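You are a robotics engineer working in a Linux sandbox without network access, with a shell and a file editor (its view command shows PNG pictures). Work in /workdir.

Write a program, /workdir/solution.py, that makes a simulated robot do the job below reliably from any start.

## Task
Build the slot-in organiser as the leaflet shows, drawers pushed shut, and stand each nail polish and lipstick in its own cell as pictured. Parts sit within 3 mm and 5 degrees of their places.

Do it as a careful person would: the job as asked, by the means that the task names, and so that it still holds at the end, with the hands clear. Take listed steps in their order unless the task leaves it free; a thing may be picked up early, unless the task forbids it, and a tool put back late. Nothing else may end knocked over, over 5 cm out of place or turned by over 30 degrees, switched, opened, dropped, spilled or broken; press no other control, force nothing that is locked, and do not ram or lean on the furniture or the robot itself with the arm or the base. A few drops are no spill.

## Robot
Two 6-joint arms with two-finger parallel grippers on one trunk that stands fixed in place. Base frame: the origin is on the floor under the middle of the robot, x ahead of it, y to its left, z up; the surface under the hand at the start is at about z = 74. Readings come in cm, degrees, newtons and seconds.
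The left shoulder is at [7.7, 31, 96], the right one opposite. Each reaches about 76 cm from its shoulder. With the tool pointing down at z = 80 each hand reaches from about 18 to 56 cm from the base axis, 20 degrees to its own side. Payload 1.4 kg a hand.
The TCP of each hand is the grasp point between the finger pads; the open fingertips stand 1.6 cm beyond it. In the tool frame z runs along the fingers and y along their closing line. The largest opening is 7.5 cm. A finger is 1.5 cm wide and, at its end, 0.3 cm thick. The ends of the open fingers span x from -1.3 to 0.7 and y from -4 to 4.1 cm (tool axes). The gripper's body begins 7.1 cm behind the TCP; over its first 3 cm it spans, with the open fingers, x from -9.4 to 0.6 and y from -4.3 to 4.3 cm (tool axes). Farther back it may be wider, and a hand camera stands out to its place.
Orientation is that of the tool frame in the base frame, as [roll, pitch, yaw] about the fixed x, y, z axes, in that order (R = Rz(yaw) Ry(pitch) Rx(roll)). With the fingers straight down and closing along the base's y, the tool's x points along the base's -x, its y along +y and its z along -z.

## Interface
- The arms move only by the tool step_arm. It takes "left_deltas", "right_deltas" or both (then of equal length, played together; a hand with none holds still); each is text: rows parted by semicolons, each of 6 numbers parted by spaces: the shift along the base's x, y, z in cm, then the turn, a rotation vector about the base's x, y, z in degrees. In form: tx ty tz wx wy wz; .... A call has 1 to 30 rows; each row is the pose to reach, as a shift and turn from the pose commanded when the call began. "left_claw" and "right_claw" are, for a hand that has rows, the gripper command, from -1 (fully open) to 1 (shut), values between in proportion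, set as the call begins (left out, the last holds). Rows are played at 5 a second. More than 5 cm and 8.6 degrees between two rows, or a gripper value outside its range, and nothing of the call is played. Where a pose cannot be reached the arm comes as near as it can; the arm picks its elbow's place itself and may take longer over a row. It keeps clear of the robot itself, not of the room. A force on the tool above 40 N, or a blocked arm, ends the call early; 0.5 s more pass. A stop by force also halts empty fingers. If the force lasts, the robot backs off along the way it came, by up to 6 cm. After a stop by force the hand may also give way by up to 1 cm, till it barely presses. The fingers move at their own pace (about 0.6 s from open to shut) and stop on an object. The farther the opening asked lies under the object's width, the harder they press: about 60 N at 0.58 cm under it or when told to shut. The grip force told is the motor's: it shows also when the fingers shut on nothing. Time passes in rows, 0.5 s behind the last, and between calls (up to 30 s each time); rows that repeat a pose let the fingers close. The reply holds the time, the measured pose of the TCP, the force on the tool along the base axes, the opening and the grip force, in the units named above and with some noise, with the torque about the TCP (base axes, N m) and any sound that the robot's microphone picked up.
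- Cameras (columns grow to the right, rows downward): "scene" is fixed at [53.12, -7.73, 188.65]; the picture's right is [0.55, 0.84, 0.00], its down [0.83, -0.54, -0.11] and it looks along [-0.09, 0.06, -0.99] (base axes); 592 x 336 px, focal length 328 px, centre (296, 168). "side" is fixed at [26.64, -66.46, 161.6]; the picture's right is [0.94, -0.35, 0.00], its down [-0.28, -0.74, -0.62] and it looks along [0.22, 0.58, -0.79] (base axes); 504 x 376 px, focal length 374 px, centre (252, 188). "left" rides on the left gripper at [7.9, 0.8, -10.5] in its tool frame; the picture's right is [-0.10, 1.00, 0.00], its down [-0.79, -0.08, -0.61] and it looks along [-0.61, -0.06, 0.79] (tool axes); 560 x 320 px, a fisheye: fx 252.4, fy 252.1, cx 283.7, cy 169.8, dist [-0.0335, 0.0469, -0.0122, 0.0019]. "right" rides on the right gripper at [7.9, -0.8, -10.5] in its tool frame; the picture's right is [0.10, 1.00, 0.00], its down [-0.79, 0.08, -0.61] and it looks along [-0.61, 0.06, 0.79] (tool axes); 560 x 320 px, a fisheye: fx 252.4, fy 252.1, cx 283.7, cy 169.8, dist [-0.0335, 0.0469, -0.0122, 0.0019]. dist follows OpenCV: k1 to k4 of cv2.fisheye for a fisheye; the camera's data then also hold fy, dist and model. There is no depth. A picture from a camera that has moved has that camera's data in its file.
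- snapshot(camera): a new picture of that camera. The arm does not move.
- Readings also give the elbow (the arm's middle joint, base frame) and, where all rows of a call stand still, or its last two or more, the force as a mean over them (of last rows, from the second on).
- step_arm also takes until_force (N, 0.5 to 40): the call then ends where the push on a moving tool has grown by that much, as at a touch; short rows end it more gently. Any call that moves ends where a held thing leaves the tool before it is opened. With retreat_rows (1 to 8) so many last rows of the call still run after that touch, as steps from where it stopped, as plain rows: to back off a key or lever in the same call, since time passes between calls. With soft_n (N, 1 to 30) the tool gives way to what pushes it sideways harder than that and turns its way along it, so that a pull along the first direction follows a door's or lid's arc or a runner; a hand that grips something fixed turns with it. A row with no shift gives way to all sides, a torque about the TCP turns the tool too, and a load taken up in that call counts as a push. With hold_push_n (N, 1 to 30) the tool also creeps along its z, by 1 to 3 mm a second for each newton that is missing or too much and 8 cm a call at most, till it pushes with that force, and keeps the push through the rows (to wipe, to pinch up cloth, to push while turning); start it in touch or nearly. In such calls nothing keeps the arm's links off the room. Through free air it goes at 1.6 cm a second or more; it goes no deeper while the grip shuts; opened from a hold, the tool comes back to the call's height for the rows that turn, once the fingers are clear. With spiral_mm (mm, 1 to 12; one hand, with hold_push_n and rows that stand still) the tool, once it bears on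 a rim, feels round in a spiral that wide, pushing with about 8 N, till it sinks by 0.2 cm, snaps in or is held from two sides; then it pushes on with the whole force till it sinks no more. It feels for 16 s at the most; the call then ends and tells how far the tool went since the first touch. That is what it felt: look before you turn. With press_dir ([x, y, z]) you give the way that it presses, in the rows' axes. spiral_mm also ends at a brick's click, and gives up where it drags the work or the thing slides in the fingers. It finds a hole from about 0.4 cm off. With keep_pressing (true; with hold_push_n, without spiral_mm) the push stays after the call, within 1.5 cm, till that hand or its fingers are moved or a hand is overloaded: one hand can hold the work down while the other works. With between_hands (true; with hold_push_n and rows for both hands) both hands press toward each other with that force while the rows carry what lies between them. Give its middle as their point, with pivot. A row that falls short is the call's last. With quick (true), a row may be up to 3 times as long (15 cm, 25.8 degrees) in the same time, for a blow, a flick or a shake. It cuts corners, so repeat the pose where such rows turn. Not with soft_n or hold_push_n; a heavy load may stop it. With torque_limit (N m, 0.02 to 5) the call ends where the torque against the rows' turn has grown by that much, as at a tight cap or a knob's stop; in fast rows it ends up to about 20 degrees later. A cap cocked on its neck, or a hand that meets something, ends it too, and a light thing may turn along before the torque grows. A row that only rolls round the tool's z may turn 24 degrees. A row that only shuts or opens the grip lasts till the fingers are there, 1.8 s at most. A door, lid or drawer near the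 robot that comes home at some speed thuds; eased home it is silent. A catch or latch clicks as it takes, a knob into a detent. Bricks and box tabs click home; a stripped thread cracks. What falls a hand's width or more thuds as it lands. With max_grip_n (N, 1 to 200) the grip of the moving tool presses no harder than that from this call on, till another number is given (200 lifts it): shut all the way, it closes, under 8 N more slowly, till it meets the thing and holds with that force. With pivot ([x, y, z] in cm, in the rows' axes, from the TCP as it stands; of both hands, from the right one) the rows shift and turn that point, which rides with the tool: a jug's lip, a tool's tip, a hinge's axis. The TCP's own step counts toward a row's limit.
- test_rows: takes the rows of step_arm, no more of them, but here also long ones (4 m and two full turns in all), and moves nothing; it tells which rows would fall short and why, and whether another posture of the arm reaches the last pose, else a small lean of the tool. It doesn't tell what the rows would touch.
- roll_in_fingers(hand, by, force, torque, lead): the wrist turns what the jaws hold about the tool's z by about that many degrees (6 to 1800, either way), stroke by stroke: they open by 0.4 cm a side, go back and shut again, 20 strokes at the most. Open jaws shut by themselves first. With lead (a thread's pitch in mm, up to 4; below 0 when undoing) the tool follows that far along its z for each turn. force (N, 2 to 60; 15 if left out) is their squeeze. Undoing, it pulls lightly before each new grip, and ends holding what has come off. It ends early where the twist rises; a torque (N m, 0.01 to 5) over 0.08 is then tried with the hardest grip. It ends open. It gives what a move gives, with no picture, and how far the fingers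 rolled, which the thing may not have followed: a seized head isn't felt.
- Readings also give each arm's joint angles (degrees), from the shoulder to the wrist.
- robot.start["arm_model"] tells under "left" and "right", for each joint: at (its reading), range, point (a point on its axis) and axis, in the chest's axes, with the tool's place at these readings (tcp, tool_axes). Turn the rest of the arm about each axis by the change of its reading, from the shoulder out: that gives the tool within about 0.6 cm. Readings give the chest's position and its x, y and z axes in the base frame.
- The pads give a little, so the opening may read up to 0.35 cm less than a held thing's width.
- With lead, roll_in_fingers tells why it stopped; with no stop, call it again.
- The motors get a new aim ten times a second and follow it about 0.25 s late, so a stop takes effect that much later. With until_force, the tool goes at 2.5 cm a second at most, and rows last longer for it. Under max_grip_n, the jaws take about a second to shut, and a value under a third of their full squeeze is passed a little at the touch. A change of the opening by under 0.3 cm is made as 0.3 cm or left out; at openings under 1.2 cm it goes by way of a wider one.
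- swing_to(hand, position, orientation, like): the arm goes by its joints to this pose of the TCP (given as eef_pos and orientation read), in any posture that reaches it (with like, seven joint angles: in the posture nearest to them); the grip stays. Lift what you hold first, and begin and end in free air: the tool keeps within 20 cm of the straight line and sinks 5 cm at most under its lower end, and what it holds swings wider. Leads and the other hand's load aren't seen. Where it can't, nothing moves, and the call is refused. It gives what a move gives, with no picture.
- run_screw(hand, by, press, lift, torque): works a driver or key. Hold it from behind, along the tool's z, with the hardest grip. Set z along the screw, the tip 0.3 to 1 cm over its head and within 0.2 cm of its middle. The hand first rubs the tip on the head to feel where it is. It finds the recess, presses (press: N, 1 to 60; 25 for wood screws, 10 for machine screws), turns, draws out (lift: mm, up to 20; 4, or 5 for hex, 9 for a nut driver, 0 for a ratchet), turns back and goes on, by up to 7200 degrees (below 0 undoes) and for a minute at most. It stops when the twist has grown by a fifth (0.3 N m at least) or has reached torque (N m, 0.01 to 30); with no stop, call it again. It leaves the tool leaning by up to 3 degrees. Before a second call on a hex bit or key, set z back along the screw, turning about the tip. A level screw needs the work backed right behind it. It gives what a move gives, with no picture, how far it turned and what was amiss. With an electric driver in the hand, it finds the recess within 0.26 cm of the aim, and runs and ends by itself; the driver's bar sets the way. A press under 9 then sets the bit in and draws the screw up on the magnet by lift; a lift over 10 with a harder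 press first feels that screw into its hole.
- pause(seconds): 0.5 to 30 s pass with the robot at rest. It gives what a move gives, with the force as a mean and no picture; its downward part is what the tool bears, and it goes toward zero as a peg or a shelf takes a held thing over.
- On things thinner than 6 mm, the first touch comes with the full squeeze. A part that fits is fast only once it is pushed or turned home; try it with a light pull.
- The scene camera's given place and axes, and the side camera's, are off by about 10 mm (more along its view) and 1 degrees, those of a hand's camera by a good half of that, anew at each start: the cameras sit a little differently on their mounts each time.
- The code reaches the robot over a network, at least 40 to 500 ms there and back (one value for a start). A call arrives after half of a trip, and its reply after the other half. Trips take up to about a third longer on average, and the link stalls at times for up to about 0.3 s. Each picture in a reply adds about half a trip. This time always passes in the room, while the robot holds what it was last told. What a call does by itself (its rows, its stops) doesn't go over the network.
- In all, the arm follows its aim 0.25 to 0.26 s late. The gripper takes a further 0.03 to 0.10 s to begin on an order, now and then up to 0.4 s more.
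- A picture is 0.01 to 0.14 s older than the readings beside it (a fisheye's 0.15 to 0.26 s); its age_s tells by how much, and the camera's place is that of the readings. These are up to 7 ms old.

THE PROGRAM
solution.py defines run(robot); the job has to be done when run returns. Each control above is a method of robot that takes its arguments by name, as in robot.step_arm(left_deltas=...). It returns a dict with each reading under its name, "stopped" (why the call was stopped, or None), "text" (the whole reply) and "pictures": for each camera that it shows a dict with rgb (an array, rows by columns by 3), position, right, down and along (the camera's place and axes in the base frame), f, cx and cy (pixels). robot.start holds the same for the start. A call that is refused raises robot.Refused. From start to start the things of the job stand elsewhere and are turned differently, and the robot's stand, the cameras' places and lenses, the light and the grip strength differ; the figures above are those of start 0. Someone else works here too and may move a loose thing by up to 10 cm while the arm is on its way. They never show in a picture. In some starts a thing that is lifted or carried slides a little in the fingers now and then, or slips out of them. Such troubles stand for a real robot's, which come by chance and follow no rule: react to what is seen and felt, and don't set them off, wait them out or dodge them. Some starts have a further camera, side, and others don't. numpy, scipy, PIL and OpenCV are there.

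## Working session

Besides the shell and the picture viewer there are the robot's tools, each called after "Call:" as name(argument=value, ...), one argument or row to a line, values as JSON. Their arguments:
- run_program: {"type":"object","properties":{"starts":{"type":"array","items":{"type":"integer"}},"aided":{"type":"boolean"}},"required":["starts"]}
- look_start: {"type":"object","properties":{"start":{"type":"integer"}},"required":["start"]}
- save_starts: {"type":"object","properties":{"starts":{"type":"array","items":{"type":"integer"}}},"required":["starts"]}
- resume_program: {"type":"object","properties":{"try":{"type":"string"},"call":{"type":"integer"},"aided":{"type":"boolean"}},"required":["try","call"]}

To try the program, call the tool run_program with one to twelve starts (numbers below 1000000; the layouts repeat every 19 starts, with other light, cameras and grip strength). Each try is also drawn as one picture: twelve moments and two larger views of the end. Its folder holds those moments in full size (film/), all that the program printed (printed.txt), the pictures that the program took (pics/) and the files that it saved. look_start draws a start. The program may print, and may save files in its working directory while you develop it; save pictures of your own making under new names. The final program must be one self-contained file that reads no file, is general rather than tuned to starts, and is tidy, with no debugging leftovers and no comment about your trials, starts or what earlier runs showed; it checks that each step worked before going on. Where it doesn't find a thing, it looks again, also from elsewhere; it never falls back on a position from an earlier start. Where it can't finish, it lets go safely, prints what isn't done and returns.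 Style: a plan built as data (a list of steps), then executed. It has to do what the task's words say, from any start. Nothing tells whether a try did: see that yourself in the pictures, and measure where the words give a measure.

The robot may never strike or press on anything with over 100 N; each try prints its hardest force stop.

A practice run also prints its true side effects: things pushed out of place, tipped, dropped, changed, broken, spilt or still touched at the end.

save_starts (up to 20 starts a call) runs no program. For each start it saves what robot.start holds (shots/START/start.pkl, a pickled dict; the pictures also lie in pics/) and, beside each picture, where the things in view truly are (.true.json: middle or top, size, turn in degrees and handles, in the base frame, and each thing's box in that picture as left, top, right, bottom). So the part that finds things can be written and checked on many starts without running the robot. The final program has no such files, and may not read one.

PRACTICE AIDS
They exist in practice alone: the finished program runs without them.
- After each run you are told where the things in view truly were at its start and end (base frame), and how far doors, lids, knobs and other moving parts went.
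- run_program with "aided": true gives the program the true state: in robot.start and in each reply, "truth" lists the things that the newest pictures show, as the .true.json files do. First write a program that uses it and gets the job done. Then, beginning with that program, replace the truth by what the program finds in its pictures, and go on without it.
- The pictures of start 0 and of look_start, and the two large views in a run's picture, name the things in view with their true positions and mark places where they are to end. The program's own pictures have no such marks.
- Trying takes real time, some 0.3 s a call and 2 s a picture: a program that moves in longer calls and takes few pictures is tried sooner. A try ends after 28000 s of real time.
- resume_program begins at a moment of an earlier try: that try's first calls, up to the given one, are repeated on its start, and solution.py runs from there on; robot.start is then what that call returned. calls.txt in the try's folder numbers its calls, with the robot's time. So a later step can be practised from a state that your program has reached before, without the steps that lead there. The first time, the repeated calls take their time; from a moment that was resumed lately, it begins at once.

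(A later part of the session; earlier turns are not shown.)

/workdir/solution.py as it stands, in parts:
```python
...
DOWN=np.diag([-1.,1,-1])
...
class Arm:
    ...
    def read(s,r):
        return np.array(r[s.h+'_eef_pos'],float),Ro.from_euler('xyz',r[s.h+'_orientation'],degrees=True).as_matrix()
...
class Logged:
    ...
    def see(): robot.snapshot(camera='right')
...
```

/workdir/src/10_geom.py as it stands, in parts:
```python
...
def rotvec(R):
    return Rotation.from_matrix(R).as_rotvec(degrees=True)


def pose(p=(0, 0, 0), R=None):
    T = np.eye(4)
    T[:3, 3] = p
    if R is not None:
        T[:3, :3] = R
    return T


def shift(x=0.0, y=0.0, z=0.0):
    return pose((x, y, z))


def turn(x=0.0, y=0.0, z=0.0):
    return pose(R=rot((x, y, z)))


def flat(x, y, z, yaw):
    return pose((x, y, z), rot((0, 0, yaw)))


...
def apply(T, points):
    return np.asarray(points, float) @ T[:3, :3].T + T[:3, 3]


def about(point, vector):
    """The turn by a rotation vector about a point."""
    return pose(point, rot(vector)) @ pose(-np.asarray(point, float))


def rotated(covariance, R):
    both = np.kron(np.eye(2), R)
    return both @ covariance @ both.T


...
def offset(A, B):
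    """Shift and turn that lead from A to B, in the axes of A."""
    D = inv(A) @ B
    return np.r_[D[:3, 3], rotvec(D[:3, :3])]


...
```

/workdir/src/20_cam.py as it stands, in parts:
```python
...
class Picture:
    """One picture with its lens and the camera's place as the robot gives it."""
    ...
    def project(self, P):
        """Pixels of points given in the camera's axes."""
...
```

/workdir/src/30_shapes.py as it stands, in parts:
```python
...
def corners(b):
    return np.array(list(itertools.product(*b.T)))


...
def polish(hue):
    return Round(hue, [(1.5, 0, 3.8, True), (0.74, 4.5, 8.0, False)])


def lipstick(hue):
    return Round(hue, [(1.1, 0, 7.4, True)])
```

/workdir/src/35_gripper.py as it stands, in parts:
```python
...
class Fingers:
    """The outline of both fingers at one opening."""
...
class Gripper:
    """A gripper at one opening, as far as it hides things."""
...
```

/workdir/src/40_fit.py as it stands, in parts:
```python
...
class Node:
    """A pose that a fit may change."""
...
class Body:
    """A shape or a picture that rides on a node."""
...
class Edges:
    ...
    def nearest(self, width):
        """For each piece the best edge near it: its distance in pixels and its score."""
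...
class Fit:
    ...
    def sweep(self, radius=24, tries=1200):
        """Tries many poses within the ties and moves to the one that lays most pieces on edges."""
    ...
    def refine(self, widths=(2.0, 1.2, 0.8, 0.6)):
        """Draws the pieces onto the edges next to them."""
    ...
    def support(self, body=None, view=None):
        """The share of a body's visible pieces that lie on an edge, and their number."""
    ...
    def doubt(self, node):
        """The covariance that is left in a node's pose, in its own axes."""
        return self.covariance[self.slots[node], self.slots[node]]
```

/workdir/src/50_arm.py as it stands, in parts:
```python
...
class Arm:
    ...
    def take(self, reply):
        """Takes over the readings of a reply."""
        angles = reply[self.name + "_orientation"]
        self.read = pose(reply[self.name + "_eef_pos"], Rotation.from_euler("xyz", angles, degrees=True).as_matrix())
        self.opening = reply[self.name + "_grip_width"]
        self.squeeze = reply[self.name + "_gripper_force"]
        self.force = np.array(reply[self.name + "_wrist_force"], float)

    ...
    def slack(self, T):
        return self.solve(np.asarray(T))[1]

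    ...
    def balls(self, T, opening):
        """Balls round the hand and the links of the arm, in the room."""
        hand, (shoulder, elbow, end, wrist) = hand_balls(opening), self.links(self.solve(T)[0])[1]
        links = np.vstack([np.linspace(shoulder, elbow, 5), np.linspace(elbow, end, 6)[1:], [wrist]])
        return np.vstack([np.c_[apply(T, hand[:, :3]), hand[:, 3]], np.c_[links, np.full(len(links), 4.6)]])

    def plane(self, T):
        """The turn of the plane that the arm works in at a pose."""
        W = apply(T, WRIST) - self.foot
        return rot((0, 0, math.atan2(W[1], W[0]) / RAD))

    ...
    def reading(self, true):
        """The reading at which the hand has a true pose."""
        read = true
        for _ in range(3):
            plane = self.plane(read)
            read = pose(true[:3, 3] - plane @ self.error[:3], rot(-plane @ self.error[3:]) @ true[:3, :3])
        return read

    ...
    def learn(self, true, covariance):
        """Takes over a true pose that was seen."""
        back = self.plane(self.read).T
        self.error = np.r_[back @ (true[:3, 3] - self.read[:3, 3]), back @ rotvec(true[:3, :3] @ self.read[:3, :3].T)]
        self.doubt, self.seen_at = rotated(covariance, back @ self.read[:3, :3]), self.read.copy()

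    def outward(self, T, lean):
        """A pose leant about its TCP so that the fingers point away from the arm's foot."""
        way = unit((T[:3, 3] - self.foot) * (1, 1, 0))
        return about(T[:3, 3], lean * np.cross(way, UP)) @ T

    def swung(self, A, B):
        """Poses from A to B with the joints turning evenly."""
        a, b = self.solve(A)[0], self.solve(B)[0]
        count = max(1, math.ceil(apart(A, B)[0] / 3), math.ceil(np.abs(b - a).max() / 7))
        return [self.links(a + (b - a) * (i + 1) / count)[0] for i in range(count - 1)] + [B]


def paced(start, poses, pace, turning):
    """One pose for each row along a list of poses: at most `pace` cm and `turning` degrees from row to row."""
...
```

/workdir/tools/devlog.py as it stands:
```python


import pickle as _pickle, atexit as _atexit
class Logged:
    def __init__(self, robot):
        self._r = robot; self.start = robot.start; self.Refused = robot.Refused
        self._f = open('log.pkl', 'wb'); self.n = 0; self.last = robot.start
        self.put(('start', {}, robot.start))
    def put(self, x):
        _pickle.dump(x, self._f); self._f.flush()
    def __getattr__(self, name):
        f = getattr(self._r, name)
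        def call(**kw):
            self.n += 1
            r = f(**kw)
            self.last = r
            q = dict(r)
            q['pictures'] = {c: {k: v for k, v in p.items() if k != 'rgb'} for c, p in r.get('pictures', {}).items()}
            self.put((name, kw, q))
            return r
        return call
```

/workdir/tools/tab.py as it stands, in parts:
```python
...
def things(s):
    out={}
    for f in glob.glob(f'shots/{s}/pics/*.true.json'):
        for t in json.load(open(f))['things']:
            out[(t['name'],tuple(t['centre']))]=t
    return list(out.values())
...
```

```bash
cd /workdir; cat > src/60_world.py <<'E'


# ----------------------------------------------------------------------------------------------
# What is known of the room, and the robot's moves and looks in it
# ----------------------------------------------------------------------------------------------

TABLE = 74.0


class Failed(Exception):
    """A step that did not work out."""


class Thing:
    """A part: loose in the room, or riding at a pose on a hand or on the base."""

    def __init__(self, name, shape):
        self.name, self.shape = name, shape
        self.on, self.at, self.spread = None, None, np.zeros(6)
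        self.pivot = np.eye(4)
        self.support = self.pieces = 0.0
        low, high = shape.hull
        self.middle = (low + high) / 2
        self.balls = np.vstack([self._filled(b) for b in ([shape.hull] if isinstance(shape, Solid) else shape.boxes)])

    @staticmethod
    def _filled(b):
        radius = min(0.75, (b[1] - b[0]).min() / 2)
        marks = [np.linspace(low + radius, high - radius, math.ceil((high - low - 2 * radius) / 1.6 - 1e-6) + 1)
                 for low, high in b.T]
        return np.array([(*point, radius) for point in itertools.product(*marks)])

    @property
    def T(self):
        return self.at if self.on is None else self.on.T @ self.at

    @property
    def centre(self):
        return apply(self.T, self.middle)

    def put(self, on, at, spread, pivot=None):
        self.on, self.at, self.spread = on, np.array(at), np.array(spread, float)
        self.pivot = np.eye(4) if pivot is None else pivot


def moved(T, balls):
    return np.c_[apply(T, balls[:, :3]), balls[:, 3]]


def gap_to_boxes(balls, T, boxes):
    """The least distance from balls to the boxes of something that stands at T."""
    points = apply(inv(T), balls[:, :3])[:, None]
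    beyond = np.maximum(boxes[:, 0] - points, points - boxes[:, 1])
    distance = np.linalg.norm(np.maximum(beyond, 0), axis=-1) + np.minimum(beyond.max(-1), 0)
    return (distance - balls[:, 3:]).min()


def gap_to_balls(a, b):
    return (np.linalg.norm(a[:, None, :3] - b[None, :, :3], axis=-1) - a[:, 3:] - b[:, 3]).min()


class World:
    def __init__(self, robot):
        self.robot = robot
        self.left, self.right = self.arms = [Arm(name, robot.start) for name in ("left", "right")]
        self.things, self.fixtures, self.tints = {}, [], {}

    def other(self, arm):
        return self.left if arm is self.right else self.right

    def known(self):
        return [thing for thing in self.things.values() if thing.at is not None]

    def play(self, rows, claw=None, **options):
        """Plays rows of commanded poses for one hand or both. Tells whether they ran to their end."""
        count = max(map(len, rows.values()))
        for first in range(0, count, 30):
            arguments, ends = dict(options), {}
            for arm, poses in rows.items():
                poses = (list(poses) + [poses[-1]] * count)[first:min(count, first + 30)]
                deltas = [np.r_[T[:3, 3] - arm.aim[:3, 3], rotvec(T[:3, :3] @ arm.aim[:3, :3].T)] for T in poses]
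                arguments[arm.name + "_deltas"] = ";".join(" ".join(f"{v:.4f}" for v in row) for row in deltas)
                ends[arm] = poses[-1]
                if claw is not None:
                    arguments[arm.name + "_claw"] = claw
            reply = self.robot.step_arm(**arguments)
            for arm in self.arms:
                arm.take(reply)
            whole = not reply["stopped"] and "as far as the arm can" not in reply["text"]
            for arm, end in ends.items():
                arm.aim = end if whole else arm.read.copy()
            if not whole:
                return False
        return True

    def move(self, arm, poses, pace=1.5, turning=5.0, rest=2, **options):
        """Moves a hand through true poses, on straight lines."""
        rows = paced(arm.aim, [arm.reading(T) for T in poses], pace, turning)
        return self.play({arm: rows + rows[-1:] * rest}, **options)

    def nudged(self, arm, T):
        """The command that brings a hand which rests in free air to a true pose close by."""
        goal = arm.reading(T)
        return pose(arm.aim[:3, 3] + goal[:3, 3] - arm.read[:3, 3],
                    goal[:3, :3] @ arm.read[:3, :3].T @ arm.aim[:3, :3])

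    def settle(self, arm, aim, size=1.0):
        """Goes to a command and shakes the joints' friction out there, with swings that die away."""
        rows = paced(arm.aim, [aim], 1.0, 3.0)
        for i in range(10):
            swing = size * (1 - i / 10) * (1 if i // 2 % 2 else -1)
            way = arm.plane(aim) @ np.array([0.3, 0.3, 0.55]) * swing
            rows.append(pose(aim[:3, 3] + way, rot(np.full(3, 0.7 * swing)) @ aim[:3, :3]))
        return self.play({arm: rows + [aim] * 2})

    def grip(self, arm, opening, force=200, rows=1):
        """Sets the fingers to an opening; at 0 they shut on what is between them, with that force at most."""
        claw = float(np.clip(1 - 2 * opening / 7.55, -1, 1))
        return self.play({arm: [arm.aim] * rows}, claw, max_grip_n=force)

    def picture(self, camera):
        picture = Picture(self.robot.snapshot(camera=camera)["pictures"][camera])
        picture.rgb /= self.tints.get(camera, np.float32(1))
        return picture

    def calibrate(self, arm, pictures):
        """Finds where a hand's camera sits, from the outline of its fingers at given openings."""
        node, tool, fit = Node(arm.given_mount), Node(np.eye(4)), Fit()
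        fit.tie(node, None, arm.given_mount, [0.55, 0.55, 0.55, 0.45, 0.45, 0.45])
        for picture, opening in pictures:
            fit.see(Body(picture, node), [Body(Fingers(opening), tool)])
        fit.sweep(40).sweep(10).refine()
        arm.mount = node.T
        return fit.support()[0] > 0.8

    def gap(self, balls, but=()):
        """The least distance from balls to the table, the fixtures and the things that no hand holds."""
        least = (balls[:, 2] - balls[:, 3]).min() - TABLE
        low, high = (balls[:, :3] - balls[:, 3:]).min(0), (balls[:, :3] + balls[:, 3:]).max(0)
        for thing in self.known() + self.fixtures:
            if thing not in but and not isinstance(thing.on, Arm):
                T = thing.T
                hull = apply(T, corners(thing.shape.hull))
                if np.maximum(hull.min(0) - high, low - hull.max(0)).max() < min(least, 4):
                    least = min(least, gap_to_boxes(balls, T, thing.shape.boxes))
        return least

    def look(self, arms, things):
        """Takes a picture with each of these hands and fits the hands and these things to them."""
        pictures = {}
        for arm in arms:
            pictures[arm] = self.picture(arm.name)
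            arm.read = pictures[arm].T @ inv(arm.given_mount)
        return Sight(self, pictures, things).fit()


class Sight:
    """Pictures of the hands' cameras taken at one moment, and what they tell about hands and things."""

    def __init__(self, world, pictures, things):
        self.world, self.things = world, [thing for thing in things if thing.at is not None]
        self.nodes = {each: Node(each.T) for each in world.arms + world.known()}
        self.views = {arm: Body(picture, self.nodes[arm], arm.mount) for arm, picture in pictures.items()}
        self.bodies = {thing: Body(thing.shape, self.nodes[thing]) for thing in world.known()}
        near = [thing for thing in world.known() if thing not in self.things
                and any(np.linalg.norm(thing.centre - other.centre) < 22 for other in self.things)]
        self.screens = [self.bodies[thing] for thing in near]
        self.screens += [Body(Gripper(arm.opening), self.nodes[arm]) for arm in world.arms]
        self.last = None

    def _see(self, fit, arms, things):
        rest = [self.bodies[thing] for thing in self.things if thing not in things]
        for arm in arms:
            fit.see(self.views[arm], [self.bodies[thing] for thing in things], rest + self.screens)
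        return fit

    def _carry(self, parent):
        for thing in self.bodies:
            if thing.on is parent:
                self.nodes[thing].T = self.nodes[parent].T @ thing.at
                self._carry(thing)

    def _tie(self, fit, thing):
        fit.tie(self.nodes[thing], self.nodes.get(thing.on), thing.at, thing.spread, thing.pivot)

    def fit(self):
        """Sweeps for each hand, then for each uncertain thing, refines all together and takes the result over."""
        standing = [thing for thing in self.things if not isinstance(thing.on, Arm)]
        loose = min([thing.spread[:2].max() for thing in standing if thing.on is None], default=0.0)
        for arm in self.views:
            spread = arm.spread() + rotated(np.diag([loose, loose, 0, 0, 0, loose * 2]) ** 2, arm.read[:3, :3].T)
            size = math.sqrt(np.diag(spread) @ [1, 1, 1, 0.1, 0.1, 0.1] / 3)
            if size > 0.1:
                fit = Fit()
                fit.tie(self.nodes[arm], None, arm.T, spread)
                self._see(fit, [arm], standing).sweep(min(45, round(8 + 30 * size)))
                self._carry(arm)
        for thing in self.things:
            size = thing.spread[:3].max() + 0.1 * thing.spread[3:].max()
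            if size > 0.35 and (isinstance(thing.on, Arm) or len(self.things) > 1):
                fit = Fit()
                self._tie(fit, thing)
                self._see(fit, self.views, [thing]).sweep(min(30, round(6 + 20 * size)), 600)
                self._carry(thing)
        self.last = fit = Fit()
        for arm in self.views:
            fit.tie(self.nodes[arm], None, arm.T, arm.spread())
        for thing in self.things:
            self._tie(fit, thing)
        self._see(fit, self.views, self.things).refine()
        for thing in self.things:
            thing.support, thing.pieces = fit.support(self.bodies[thing])
        return self

    def sure(self, thing, support=0.55, pieces=15):
        return thing.support > support and thing.pieces > pieces

    def adopt(self):
        """Takes over the hands, and the things that were well seen."""
        for arm in self.views:
            arm.learn(self.nodes[arm].T, self.last.doubt(self.nodes[arm]))
        for thing in filter(self.sure, self.things):
            node = self.nodes[thing]
            thing.at = node.T if thing.on is None else inv(self.nodes[thing.on].T) @ node.T
            if thing.on is None:
                left = np.sqrt(np.diag(self.last.doubt(node)))
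                thing.spread = np.minimum(thing.spread, np.maximum(left, [0.1, 0.1, 0.03, 0.1, 0.1, 0.4]))
        return self
E
cat > tools/build.py <<'E'
"""build.py [experiment.py]: joins src/*.py (and a dev script) into solution.py"""
import sys,glob
s=''.join(open(f).read() for f in sorted(glob.glob('/workdir/src/*.py')))
if len(sys.argv)>1:
    s+='\n\n'+open('/workdir/tools/devlog.py').read()+open('/workdir/tools/devkit.py').read()
    for f in sys.argv[1:]: s+='\n'+open(f).read()
compile(s,'solution.py','exec')
open('/workdir/solution.py','w').write(s); print(len(s.split('\n')),'lines')
E
cat > tools/devkit.py <<'E'

np.set_printoptions(precision=2,suppress=True,linewidth=190)
import time as _time
def overlay(fit,view,sc=2):
    im=cv2.resize(np.clip(view.what.rgb,0,255).astype(np.uint8)[:,:,::-1],None,fx=sc,fy=sc,interpolation=cv2.INTER_CUBIC)
    for e in fit.edges:
        if e.view is not view: continue
        d,s=e.nearest(0.8); px=view.what.project(apply(inv(view.T)@e.body.T,e.p))
        for q,dd,ss in zip(px,d,s):
            cv2.circle(im,tuple(np.rint(((q+.5)*sc-.5)*16).astype(int).tolist()),14,(0,200,0) if abs(dd)<1 and ss>.2 else (0,0,255),-1,cv2.LINE_AA,4)
    return im[::-1,::-1].copy() if view.what.fisheye else im
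_n=[0]
_fit0=Sight.fit
def _fit(self):
    t=_time.process_time(); _fit0(self); _n[0]+=1; t=_time.process_time()-t
    try:
        ims=[overlay(self.last,v) for v in self.views.values()]
        cv2.imwrite('L%03d.jpg'%_n[0],np.vstack(ims),[1,85])
    except Exception as e: print('overlay',e)
    print(' L%d c%d %.1fs'%(_n[0],self.world.robot.n,t),' '.join('%s%s'%(a.name[0],offset(a.T,self.nodes[a].T)) for a in self.views),'|',' '.join('%s %.2f/%d'%(x.name[:7],x.support,x.pieces) for x in self.things))
    return self
Sight.fit=_fit
def truthT(t):
    return flat(t['centre'][0],t['centre'][1],t['foot_top_z'][0],t['yaw'])
def truth_list(r):
    t=r.get('truth',[]); return t['things'] if isinstance(t,dict) else t
def from_truth(w,r):
    S={'organiser base':BASE,'back panel':BACK,'side panel':SIDE,'small drawer':DRAWER,'top deck':DECK,'long divider':LONG,'short divider':SHORT,
       'teal nail polish':polish(175),'yellow nail polish':polish(50),'blue nail polish':polish(228),'green nail polish':polish(105),'red lipstick':lipstick(355)}
    for t in truth_list(r):
        n=t['name']; k=n
        while k in w.things: k+='+'
        w.things[k]=x=Thing(k,S[n]); x.put(None,truthT(t),[.15,.15,.03,.1,.1,1])
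def tell(w,*names):
    r=w.robot.snapshot(camera='scene')
    print('  TRUTH',[(t['name'][:8],t['centre'],t['yaw'],t['tilt']) for t in truth_list(r) if any(n in t['name'] for n in names)])
_play0=World.play
def _play(self,rows,claw=None,**o):
    ok=_play0(self,rows,claw,**o); r=self.robot.last
    extra=[l for l in r['text'].split('\n') if l and not l.startswith(('time_s','left_','right_','chest','left joints','right joints'))]
    if VERBOSE or extra or not ok:
      for a,p in rows.items():
        print('  c%d t%.0f %s n%d at %s lag %s %s F %s w %.2f/%.0f'%(self.robot.n,r['time_s'],a.name[0],len(p),a.read[:3,3],a.read[:3,3]-p[-1][:3,3],rotvec(a.read[:3,:3]@p[-1][:3,:3].T).round(1),a.force.round(0),a.opening,a.squeeze),r['stopped'] or '',*extra)
    return ok
World.play=_play
VERBOSE=True
E
mkdir -p exp; cat > exp/e1.py <<'E'
def grasp(point,yaw,lean=0,slant=0):
    return pose(point)@turn(z=yaw)@turn(x=slant)@turn(y=lean)@DOWN@shift(z=-TIP)
def go(w,a,T,**k):
    assert a.slack(a.reading(T))>0,('unreach',T)
    return w.move(a,a.swung(a.T,T),3,7,3,**k)
def best(a,T,points,yaws,leans,slants,lift=2,wl=.3):
    c=[(abs(s)+wl*abs(l),p,y,l,s) for p in points for y in yaws for l in leans for s in slants]
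    G=np.array([T@grasp(*x[1:]) for x in c]); ok=np.minimum(a.slack(G),a.slack(shift(z=lift)@G))>1
    return min((x for x,o in zip(c,ok) if o),key=lambda x:x[0])[1:]
def backed(a,T,d,up=0):
    T=shift(z=up)@T@shift(z=-d)
    for l in range(0,40,2):
        if a.slack(a.outward(T,l))>1: return a.outward(T,l)
def run(robot):
    robot=Logged(robot); w=World(robot); from_truth(w,robot.start); L,R=w.arms
    for a in w.arms: print(w.calibrate(a,[(Picture(robot.start['pictures'][a.name]),a.opening)]),offset(a.given_mount,a.mount))
    base=w.things['organiser base']; back=w.things['back panel']
    # the back panel
    rack=[t for t in w.known() if 'panel' in t.name or 'divider' in t.name]
    p,y,l,s=best(L,back.T,[(0,0,5.1)],(0,180),range(-15,16,5),range(-40,41,2)); print('grasp',p,y,l,s)
    g=grasp(p,y,l,s)
    go(w,L,backed(L,back.T@g,5,4)); w.look([L],rack).adopt(); tell(w,'back')
    w.grip(L,2.6)
    w.move(L,[backed(L,back.T@g,2.5)]); w.look([L],rack).adopt()
    w.move(L,[back.T@g]); w.look([L],rack).adopt(); print('off',offset(back.T@g,L.T))
    w.settle(L,w.nudged(L,back.T@g),.6); w.look([L],rack).adopt(); print('off',offset(back.T@g,L.T))
    w.grip(L,0,6,6); w.look([L],rack); tell(w,'back')
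    T0=L.T
    for z in (.5,1,1.5,2.5):
        w.move(L,[shift(z=z)@T0],.3); w.picture('left'); tell(w,'back')
    w.grip(L,0,200,4); tell(w,'back')
    back.put(L,inv(grasp(p,y,l,0)),[.2,.05,.25,.5,3,.5],pose(p)); L.holds=back
    w.move(L,[backed(L,L.T,3,2)]); w.look([L],rack).adopt(); print('grip',offset(inv(grasp(p,y,l,0)),back.at))
    tell(w,'back')
    # the base
    p,y,l,s=best(R,base.T,[(0,0,1.65),(0,-3,1.65),(0,2,1.65)],(90,-90),range(-40,41,5),range(-30,31,2),wl=.1); print('grasp',p,y,l,s)
    g=grasp(p,y,l,s)
    go(w,R,backed(R,base.T@g,4,5)); tell(w,'base'); from_t=[t for t in truth_list(robot.last) if 'base' in t['name']]
    if from_t: base.at=truthT(from_t[0])
    w.look([R],[base]).adopt(); w.grip(R,1.6)
    w.move(R,[shift(z=1.2)@base.T@g]); w.look([R],[base]).adopt(); print('off',offset(base.T@g,R.T))
    A=w.nudged(R,shift(z=-.2)@base.T@g); w.play({R:paced(R.aim,[A],.3,2)+[A]*2}); w.look([R],[base]).adopt(); print('off',offset(base.T@g,R.T))
    w.grip(R,0,200,3); w.look([R],[base]).adopt(); print('off',offset(base.T@g,R.T)); tell(w,'base')
    c=base.T[:3,3]; goal=shift(-7,-2,0)@about(c,(0,0,-40))@base.T
    w.move(R,[goal@g],1,3); base.at=R.T@inv(g); base.spread[:]=[.6,.6,.3,1,1,4]; w.look([R],[base]).adopt(); print('base off',offset(goal,base.T)); tell(w,'base')
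    w.move(R,[shift(z=2)@R.T],.5); tell(w,'base'); w.picture('right')
    w.move(R,[shift(z=-2)@R.T],.5); w.grip(R,2); tell(w,'base','back')
E
python3 tools/build.py exp/e1.py
```

```text
1126 lines
```

Call:
run_program(
  starts=[0,12,7],
  aided=true,
)

```text
start 0: the program ran to its end; ended at 49 s after 50 calls; force stops 0; side effects: org base is still touched; org back is still touched; picture: runs/007_start0/film.png
truly, at the start (base frame, cm): organiser base middle [51.7, -5.2, 75.0], turned 14.0 degrees; back panel middle [63.7, 26.5, 77.5], turned -90.0 degrees; side panel middle [59.3, 32.8, 77.5], turned -90.0 degrees; side panel middle [59.3, 20.2, 77.5], turned -90.0 degrees; small drawer middle [47.7, -30.5, 76.7], turned -90.0 degrees; small drawer middle [47.7, -42.5, 76.7], turned -90.0 degrees; top deck middle [60.5, -36.5, 76.2], turned -90.0 degrees; long divider middle [54.9, 26.5, 76.0], turned -90.0 degrees; short divider middle [50.7, 32.5, 76.0], turned -90.0 degrees; short divider middle [50.7, 20.5, 76.0], turned -90.0 degrees; short divider middle [46.5, 26.5, 76.0], turned -90.0 degrees; teal nail polish middle [33.6, -36.9, 78.0], turned 130.0 degrees; yellow nail polish middle [41.2, -21.6, 78.0], turned -24.0 degrees; blue nail polish middle [33.9, -42.9, 78.0], turned -93.0 degrees; green nail polish middle [39.7, -37.6, 78.5], turned -81.0 degrees; red lipstick middle [55.0, 12.0, 77.7], turned 39.0 degrees
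truly, at the end (base frame, cm): organiser base middle [48.6, -6.6, 75.0], turned 0.0 degrees; back panel middle [62.3, 26.6, 83.0], turned -90.0 degrees; side panel middle [59.3, 32.8, 77.5], turned -90.0 degrees; side panel middle [59.3, 20.2, 77.5], turned -90.0 degrees; small drawer middle [47.7, -30.5, 76.7], turned -90.0 degrees; small drawer middle [47.7, -42.5, 76.7], turned -90.0 degrees; top deck middle [60.5, -36.5, 76.2], turned -90.0 degrees; long divider middle [54.9, 26.5, 76.0], turned -90.0 degrees; short divider middle [50.7, 32.5, 76.0], turned -90.0 degrees; short divider middle [50.7, 20.5, 76.0], turned -90.0 degrees; short divider middle [46.5, 26.5, 76.0], turned -90.0 degrees; teal nail polish middle [33.6, -36.9, 78.0], turned 130.0 degrees; yellow nail polish middle [41.2, -21.6, 78.0], turned -24.0 degrees; blue nail polish middle [33.9, -42.9, 78.0], turned -93.0 degrees; green nail polish middle [39.7, -37.6, 78.5], turned -81.0 degrees; red lipstick middle [55.0, 12.0, 77.7], turned 39.0 degrees
.6, 78.8], -90.0, 11)]
  c26 t26 l n4 at [62.71 26.47 82.86] lag [-0.26  0.07 -0.97] [0.4 1.  0.2] F [ 2.  0. -0.] w 0.53/59 
  TRUTH [('back pan', [63.1, 26.6, 79.0], -90.0, 11)]
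  c28 t28 l n5 at [61.84 26.46 86.75] lag [-0.27  0.01 -1.05] [0.2 1.4 0.1] F [ 3.  0. -0.] w 0.53/60 
 L6 c29 0.2s l[ 0.04  0.04 -0.03  0.11  0.01  0.1 ] | back pa 0.98/77 side pa 0.95/29 side pa 0.93/32 long di 0.92/118 short d 0.75/62 short d 0.74/63 short d 0.70/66
grip [ 0.15 -0.03  0.15 -0.41 -1.68  0.14]
  TRUTH [('back pan', [62.3, 26.6, 82.9], -90.0, 12)]
grasp (0, 0, 1.65) -90 0 0
  c31 t32 r n16 at [51.66 -4.92 86.5 ] lag [-0.04  0.28  0.3 ] [ 0.2 -0.3  0.4] F [-1. -0.  0.] w 7.49/0 
  TRUTH [('organise', [51.7, -5.2, 75.0], 14.0, 0)]
 L7 c33 0.1s r[-0.28 -0.27  0.19  1.87 -0.24 -1.62] | organis 0.96/307
  c34 t33 r n1 at [51.73 -4.95 86.16] lag [ 0.03  0.25 -0.04] [ 0.2 -0.2  0.2] F [-0. -0.  0.] w 1.63/0 
  c35 t36 r n10 at [51.93 -4.78 78.89] lag [0.03 0.07 0.28] [ 0.2 -0.4  0.5] F [ 0. -0.  0.] w 1.63/0 
 L8 c36 0.1s r[-0.1   0.02  0.01  0.16  0.06  0.06] | organis 0.93/521
off [-0.04  0.09 -1.47 -0.23  0.19 -0.27]
  c37 t39 r n10 at [51.85 -4.78 77.41] lag [0.05 0.05 0.47] [ 0.3 -0.5  0.3] F [-0. -0.  0.] w 1.63/0 
 L9 c38 0.1s r[-0.04  0.03 -0.    0.04  0.01  0.03] | organis 0.93/533
off [-0.07  0.06 -0.02 -0.1   0.1   0.22]
  c39 t40 r n3 at [51.78 -4.76 77.42] lag [-0.02  0.07  0.48] [ 0.3 -0.3  0.4] F [-2.  0.  2.] w 0.34/60 
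 L10 c40 0.1s r[-0.01 -0.01 -0.02  0.    0.02  0.01] | organis 0.95/536
off [-0.07 -0.02 -0.02  0.12  0.09  0.18]
  TRUTH [('organise', [51.7, -5.2, 75.0], 14.0, 0)]
  c42 t42 r n18 at [50.35 -5.38 77.5 ] lag [5.59 1.27 0.11] [-0.7 -2.7 25.5] F [ 2. -1.  2.] w 0.34/60  right hand out of reach, approached as far as the arm can: row 7 (row 7: joint 6 at its end (1 is at the shoulder); short by 0.4 cm and 2.0 degrees)
 L11 c43 0.1s r[-0.01 -0.   -0.01 -0.4   0.12  0.01] | organis 0.94/535
base off [ 4.44  3.8   0.06  0.17 -0.03 26.31]
  TRUTH [('organise', [50.4, -5.8, 75.0], 0.0, 0)]
  c45 t45 r n8 at [48.81 -6.04 77.7 ] lag [-1.57 -0.74 -1.79] [-1.7  3.9 -0.5] F [ 0.  1. -2.] w 0.30/60 
  TRUTH [('organise', [48.7, -6.5, 75.2], 0.0, 1)]
  c48 t48 r n13 at [48.7  -6.08 77.29] lag [-0.11 -0.04  1.59] [ 0.   0.1 -0.1] F [-1. -1.  5.] w 0.34/60 
  c49 t49 r n1 at [48.19 -6.09 77.29] lag [-0.62 -0.05  1.59] [ 0.1  1.4 -0. ] F [-2.  0.  7.] w 2.01/0 
  TRUTH [('organise', [48.6, -6.6, 75.0], 0.0, 0), ('back pan', [62.3, 26.6, 83.0], -90.0, 12)]

start 12: the program ran to its end; ended at 52 s after 50 calls; force stops 0; side effects: org base is still touched; org back is still touched; picture: runs/007_start12/film.png
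truly, at the start (base frame, cm): organiser base middle [59.9, 2.2, 75.0], turned -108.0 degrees; back panel middle [71.2, 30.9, 77.5], turned -91.0 degrees; side panel middle [66.8, 37.2, 77.5], turned -91.0 degrees; side panel middle [66.7, 24.6, 77.5], turned -91.0 degrees; small drawer middle [42.4, -8.6, 76.2], turned -95.0 degrees; small drawer middle [52.8, -37.9, 76.7], turned -88.0 degrees; top deck middle [65.5, -31.5, 76.2], turned -88.0 degrees; long divider middle [62.4, 31.0, 76.0], turned -91.0 degrees; short divider middle [58.2, 37.0, 76.0], turned -91.0 degrees; short divider middle [58.1, 25.0, 76.0], turned -91.0 degrees; short divider middle [54.0, 31.1, 76.0], turned -91.0 degrees; teal nail polish middle [49.9, -30.2, 78.5], turned 164.0 degrees; yellow nail polish middle [43.8, -23.4, 78.5], turned -88.0 degrees; blue nail polish middle [44.3, -40.8, 78.5], turned -88.0 degrees; green nail polish middle [55.0, -29.5, 78.5], turned -172.0 degrees; red lipstick middle [54.9, 39.5, 78.2], turned 22.0 degrees
truly, at the end (base frame, cm): organiser base middle [56.4, 0.4, 75.1], turned -125.0 degrees; back panel middle [68.6, 30.7, 80.4], turned -91.0 degrees; side panel middle [65.5, 37.1, 77.5], turned -91.0 degrees; side panel middle [66.3, 24.4, 77.6], turned -91.0 degrees; small drawer middle [41.7, -9.4, 76.2], turned -98.0 degrees; small drawer middle [52.8, -37.9, 76.7], turned -88.0 degrees; top deck middle [65.5, -31.5, 76.2], turned -88.0 degrees; long divider middle [60.5, 30.9, 76.0], turned -91.0 degrees; short divider middle [56.4, 37.0, 76.0], turned -91.0 degrees; short divider middle [56.2, 25.0, 76.0], turned -91.0 degrees; short divider middle [52.1, 31.2, 76.0], turned -91.0 degrees; teal nail polish middle [49.9, -30.2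, 78.5], turned 164.0 degrees; yellow nail polish middle [43.8, -23.4, 78.5], turned -88.0 degrees; blue nail polish middle [44.3, -40.8, 78.5], turned -88.0 degrees; green nail polish middle [55.0, -29.5, 78.5], turned -172.0 degrees; red lipstick middle [53.1, 39.5, 78.2], turned 21.0 degrees
 -91.0, 10)]
  c26 t26 l n4 at [69.71 31.43 81.96] lag [-0.59 -0.24 -1.89] [-0.3  2.  -0.6] F [ 2.  0. -3.] w 0.86/58 
  TRUTH [('back pan', [70.3, 30.8, 77.8], -91.0, 12)]
  c28 t28 l n5 at [67.53 31.3  84.22] lag [-0.72 -0.17 -2.36] [-0.2  2.9 -0.7] F [ 3. -0. -3.] w 0.68/51 
 L6 c29 0.2s l[ 0.02  0.07  0.11 -0.21  0.01  0.03] | back pa 0.79/58 side pa 0.00/98 side pa 0.00/35 long di 0.00/69 short d 0.00/98 short d 0.00/61 short d 0.15/84
grip [-0.04  0.03 -0.05 -0.18  0.48  0.01]
  TRUTH [('back pan', [68.3, 30.7, 80.1], -91.0, 18)]
grasp (0, -3, 1.65) 90 -40 2
  c31 t34 r n27 at [53.66  3.95 85.04] lag [ 0.05 -0.14  0.14] [ 0.1 -0.1  0.1] F [ 1.  0. -0.] w 7.50/0 
  TRUTH [('organise', [59.9, 2.2, 75.0], -108.0, 0)]
 L7 c33 0.1s r[-0.04 -0.7   0.77  1.27  1.3  -0.06] | organis 0.83/352
  c34 t36 r n1 at [53.64  3.98 85.04] lag [ 0.03 -0.11  0.14] [ 0.1 -0.1  0.1] F [-0.  0.  0.] w 1.56/0 
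  c35 t38 r n9 at [55.83  4.44 78.97] lag [0.03 0.19 0.35] [ 0.3 -0.2  0. ] F [ 2.  4. -0.] w 1.56/0 
 L8 c36 0.1s r[ 0.15  0.1  -0.03  0.03  0.14 -0.1 ] | organis 0.80/312
off [-0.81  0.38 -1.25 -0.34  0.08  0.01]
  c37 t41 r n10 at [56.03  4.32 77.88] lag [0.16 0.44 0.95] [ 0.8 -0.7  0.2] F [0. 0. 2.] w 1.56/0 
 L9 c38 0.1s r[-0.06  0.04 -0.05 -0.02 -0.03  0.05] | organis 0.77/306
off [-0.34  0.38 -0.33 -0.53 -0.41  0.31]
  c39 t42 r n3 at [55.99  4.19 77.85] lag [0.12 0.31 0.92] [ 0.3 -0.8  0.2] F [0. 1. 3.] w 0.32/58 
 L10 c40 0.1s r[ 0.02 -0.09 -0.    0.01  0.02 -0.16] | organis 0.77/306
off [-0.33  0.08 -0.32 -0.3  -0.52 -0.21]
  TRUTH [('organise', [60.0, 2.4, 75.0], -109.0, 0)]
  c42 t45 r n18 at [54.37  4.22 77.79] lag [ 3.78 -0.08  0.37] [-0.5 -2.1 24. ] F [ 0. -0.  1.] w 0.32/58  right hand out of reach, approached as far as the arm can: row 8 (row 8: the arm can't take that pose from this posture; short by 0.4 cm and 3.0 degrees)
 L11 c43 0.1s r[-0.07  0.01 -0.1  -0.21 -0.31  0.2 ] | organis 0.71/302
base off [-4.94  1.84  0.04 -0.19  0.   25.89]
  TRUTH [('organise', [58.0, 1.0, 75.0], -123.0, 0)]
  c45 t48 r n9 at [53.1   3.69 78.14] lag [-1.33 -0.55 -1.67] [-1.1  3.1 -0.2] F [ 2. -1. -2.] w 0.32/58 
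  TRUTH [('organise', [56.5, 0.3, 75.1], -125.0, 2)]
  c48 t51 r n12 at [53.    3.56 77.77] lag [-0.1  -0.13  1.63] [-0.7 -0.5 -0.2] F [0. 0. 6.] w 0.32/58 
  c49 t52 r n1 at [53.04  3.59 77.9 ] lag [-0.06 -0.1   1.76] [-0.7 -0.6 -0.1] F [ 1. -0. -0.] w 2.00/0 
  TRUTH [('organise', [56.4, 0.4, 75.1], -125.0, 1), ('back pan', [68.6, 30.7, 80.4], -91.0, 26)]

start 7: the program ran to its end; ended at 76 s after 50 calls; force stops 0; side effects: org back is still touched; picture: runs/007_start7/film.png
truly, at the start (base frame, cm): organiser base middle [51.5, -13.1, 75.0], turned -31.0 degrees; back panel middle [68.6, 15.6, 77.5], turned -91.0 degrees; side panel middle [64.4, 22.0, 77.5], turned -91.0 degrees; side panel middle [64.0, 9.4, 77.5], turned -91.0 degrees; small drawer middle [54.0, -42.5, 76.7], turned -92.0 degrees; small drawer middle [53.6, -54.5, 76.7], turned -92.0 degrees; top deck middle [66.6, -48.9, 76.2], turned -92.0 degrees; long divider middle [59.8, 15.8, 76.0], turned -91.0 degrees; short divider middle [55.7, 21.9, 76.0], turned -91.0 degrees; short divider middle [55.4, 9.9, 76.0], turned -91.0 degrees; short divider middle [51.4, 16.1, 76.0], turned -91.0 degrees; teal nail polish middle [44.8, -53.6, 78.5], turned -95.0 degrees; yellow nail polish middle [42.5, -29.5, 78.0], turned 44.0 degrees; blue nail polish middle [39.9, -45.4, 78.0], turned -90.0 degrees; green nail polish middle [45.3, -45.4, 78.5], turned -92.0 degrees; red lipstick middle [52.4, 25.6, 78.2], turned 171.0 degrees
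truly, at the end (base frame, cm): organiser base middle [45.4, -14.9, 75.0], turned -70.0 degrees; back panel middle [66.1, 16.1, 79.6], turned -91.0 degrees; side panel middle [62.2, 22.5, 77.5], turned -90.0 degrees; side panel middle [61.8, 9.8, 77.5], turned -90.0 degrees; small drawer middle [54.0, -42.5, 76.7], turned -92.0 degrees; small drawer middle [53.6, -54.5, 76.7], turned -92.0 degrees; top deck middle [66.6, -48.9, 76.2], turned -92.0 degrees; long divider middle [57.8, 16.2, 76.0], turned -90.0 degrees; short divider middle [53.6, 22.3, 76.0], turned -90.0 degrees; short divider middle [53.5, 10.3, 76.0], turned -90.0 degrees; short divider middle [49.4, 16.3, 76.0], turned -90.0 degrees; teal nail polish middle [44.8, -53.6, 78.5], turned -95.0 degrees; yellow nail polish middle [42.5, -29.5, 78.0], turned 44.0 degrees; blue nail polish middle [39.9, -45.4, 78.0], turned -90.0 degrees; green nail polish middle [45.3, -45.4, 78.5], turned -92.0 degrees; red lipstick middle [50.3, 25.9, 78.2], turned 172.0 degrees
 at [67.13 15.81 81.77] lag [-0.41  0.1  -1.48] [0.6 1.6 0.2] F [ 0. -1. -1.] w 0.65/20 
  TRUTH [('back pan', [68.2, 15.7, 77.6], -91.0, 10)]
  c26 t37 l n4 at [67.13 15.81 81.78] lag [-0.41  0.1  -1.47] [0.6 1.6 0.2] F [ 1. -1. -1.] w 0.65/21 
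  TRUTH [('back pan', [68.2, 15.7, 77.6], -91.0, 10)]
  c28 t40 l n5 at [64.8  16.3  83.47] lag [-1.03  0.48 -3.01] [0.8 3.8 1. ] F [ 2.  0. -4.] w 0.54/54 
 L6 c29 0.2s l[ 0.    0.17 -0.16 -0.33  0.08  0.08] | back pa 0.75/97 side pa 0.00/55 side pa 0.00/79 long di 0.00/64 short d 0.00/56 short d 0.00/75 short d 0.14/90
grip [ 0.02  0.03 -0.12  0.01 -0.61  0.8 ]
  TRUTH [('back pan', [65.9, 16.3, 79.2], -91.0, 13)]
grasp (0, 0, 1.65) 90 0 0
  c31 t47 r n24 at [ 51.59 -13.29  86.35] lag [ 0.09 -0.19  0.15] [-0.1 -0.1  0. ] F [5. 2. 0.] w 7.51/0 
  TRUTH [('organise', [51.5, -13.1, 75.0], -31.0, 0)]
 L7 c33 0.1s r[-0.   -0.13  0.13  0.49  0.6  -1.22] | organis 0.96/314
  c34 t50 r n1 at [ 51.56 -13.31  86.26] lag [ 0.06 -0.21  0.06] [-0.1  0.1  0. ] F [-0. -1. -1.] w 1.55/0 
  c35 t53 r n10 at [ 51.46 -13.08  78.88] lag [ 0.09 -0.04  0.35] [ 0.  -0.4  0.2] F [ 0. -1.  1.] w 1.55/0 
 L8 c36 0.1s r[-0.05  0.05  0.03  0.11 -0.15 -0.09] | organis 0.88/422
off [-0.09 -0.   -1.51  0.5  -0.34 -0.41]
  c37 t57 r n10 at [ 51.44 -13.04  77.28] lag [0.11 0.08 0.47] [ 0.1 -0.5  0.3] F [-1.  0. -0.] w 1.55/0 
 L9 c38 0.1s r[-0.02  0.04 -0.    0.02 -0.04 -0.04] | organis 0.85/463
off [-0.15  0.08  0.07 -0.01 -0.18 -0.12]
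  c39 t60 r n3 at [ 51.53 -13.09  77.3 ] lag [0.2  0.03 0.49] [-0.1 -0.6  0.1] F [-0. -0.  2.] w 0.32/54 
 L10 c40 0.1s r[ 0.02 -0.   -0.02  0.03 -0.01 -0.04] | organis 0.86/472
off [-0.15 -0.01  0.06  0.16 -0.12 -0.04]
  TRUTH [('organise', [51.6, -13.1, 75.0], -31.0, 0)]
  c42 t65 r n18 at [ 45.49 -14.87  77.32] lag [ 1.05  0.29 -0.02] [ 0.3 -2.3  1. ] F [ 3.  2. -1.] w 0.32/54 
 L11 c43 0.1s r[ 0.   -0.01  0.02  0.21 -1.07  0.  ] | organis 0.94/495
base off [ 0.04  1.21 -0.    0.75 -0.15  1.08]
  TRUTH [('organise', [45.7, -14.8, 75.0], -70.0, 0)]
  c45 t70 r n9 at [ 45.21 -14.92  78.34] lag [-0.3  -0.1  -0.98] [-0.2  0.8 -0. ] F [ 0. -0. -2.] w 0.32/54 
  TRUTH [('organise', [45.4, -14.9, 76.0], -70.0, 1)]
  c48 t74 r n10 at [ 45.28 -14.91  77.25] lag [0.07 0.01 0.91] [ 0.1 -0.3 -0. ] F [0. 1. 4.] w 0.32/54 
  c49 t76 r n1 at [ 45.25 -14.9   77.3 ] lag [0.04 0.02 0.96] [ 0.1 -0.2 -0. ] F [-2. -0.  0.] w 2.03/0 
  TRUTH [('organise', [45.4, -14.9, 75.0], -70.0, 0), ('back pan', [66.1, 16.1, 79.6], -91.0, 20)]
```

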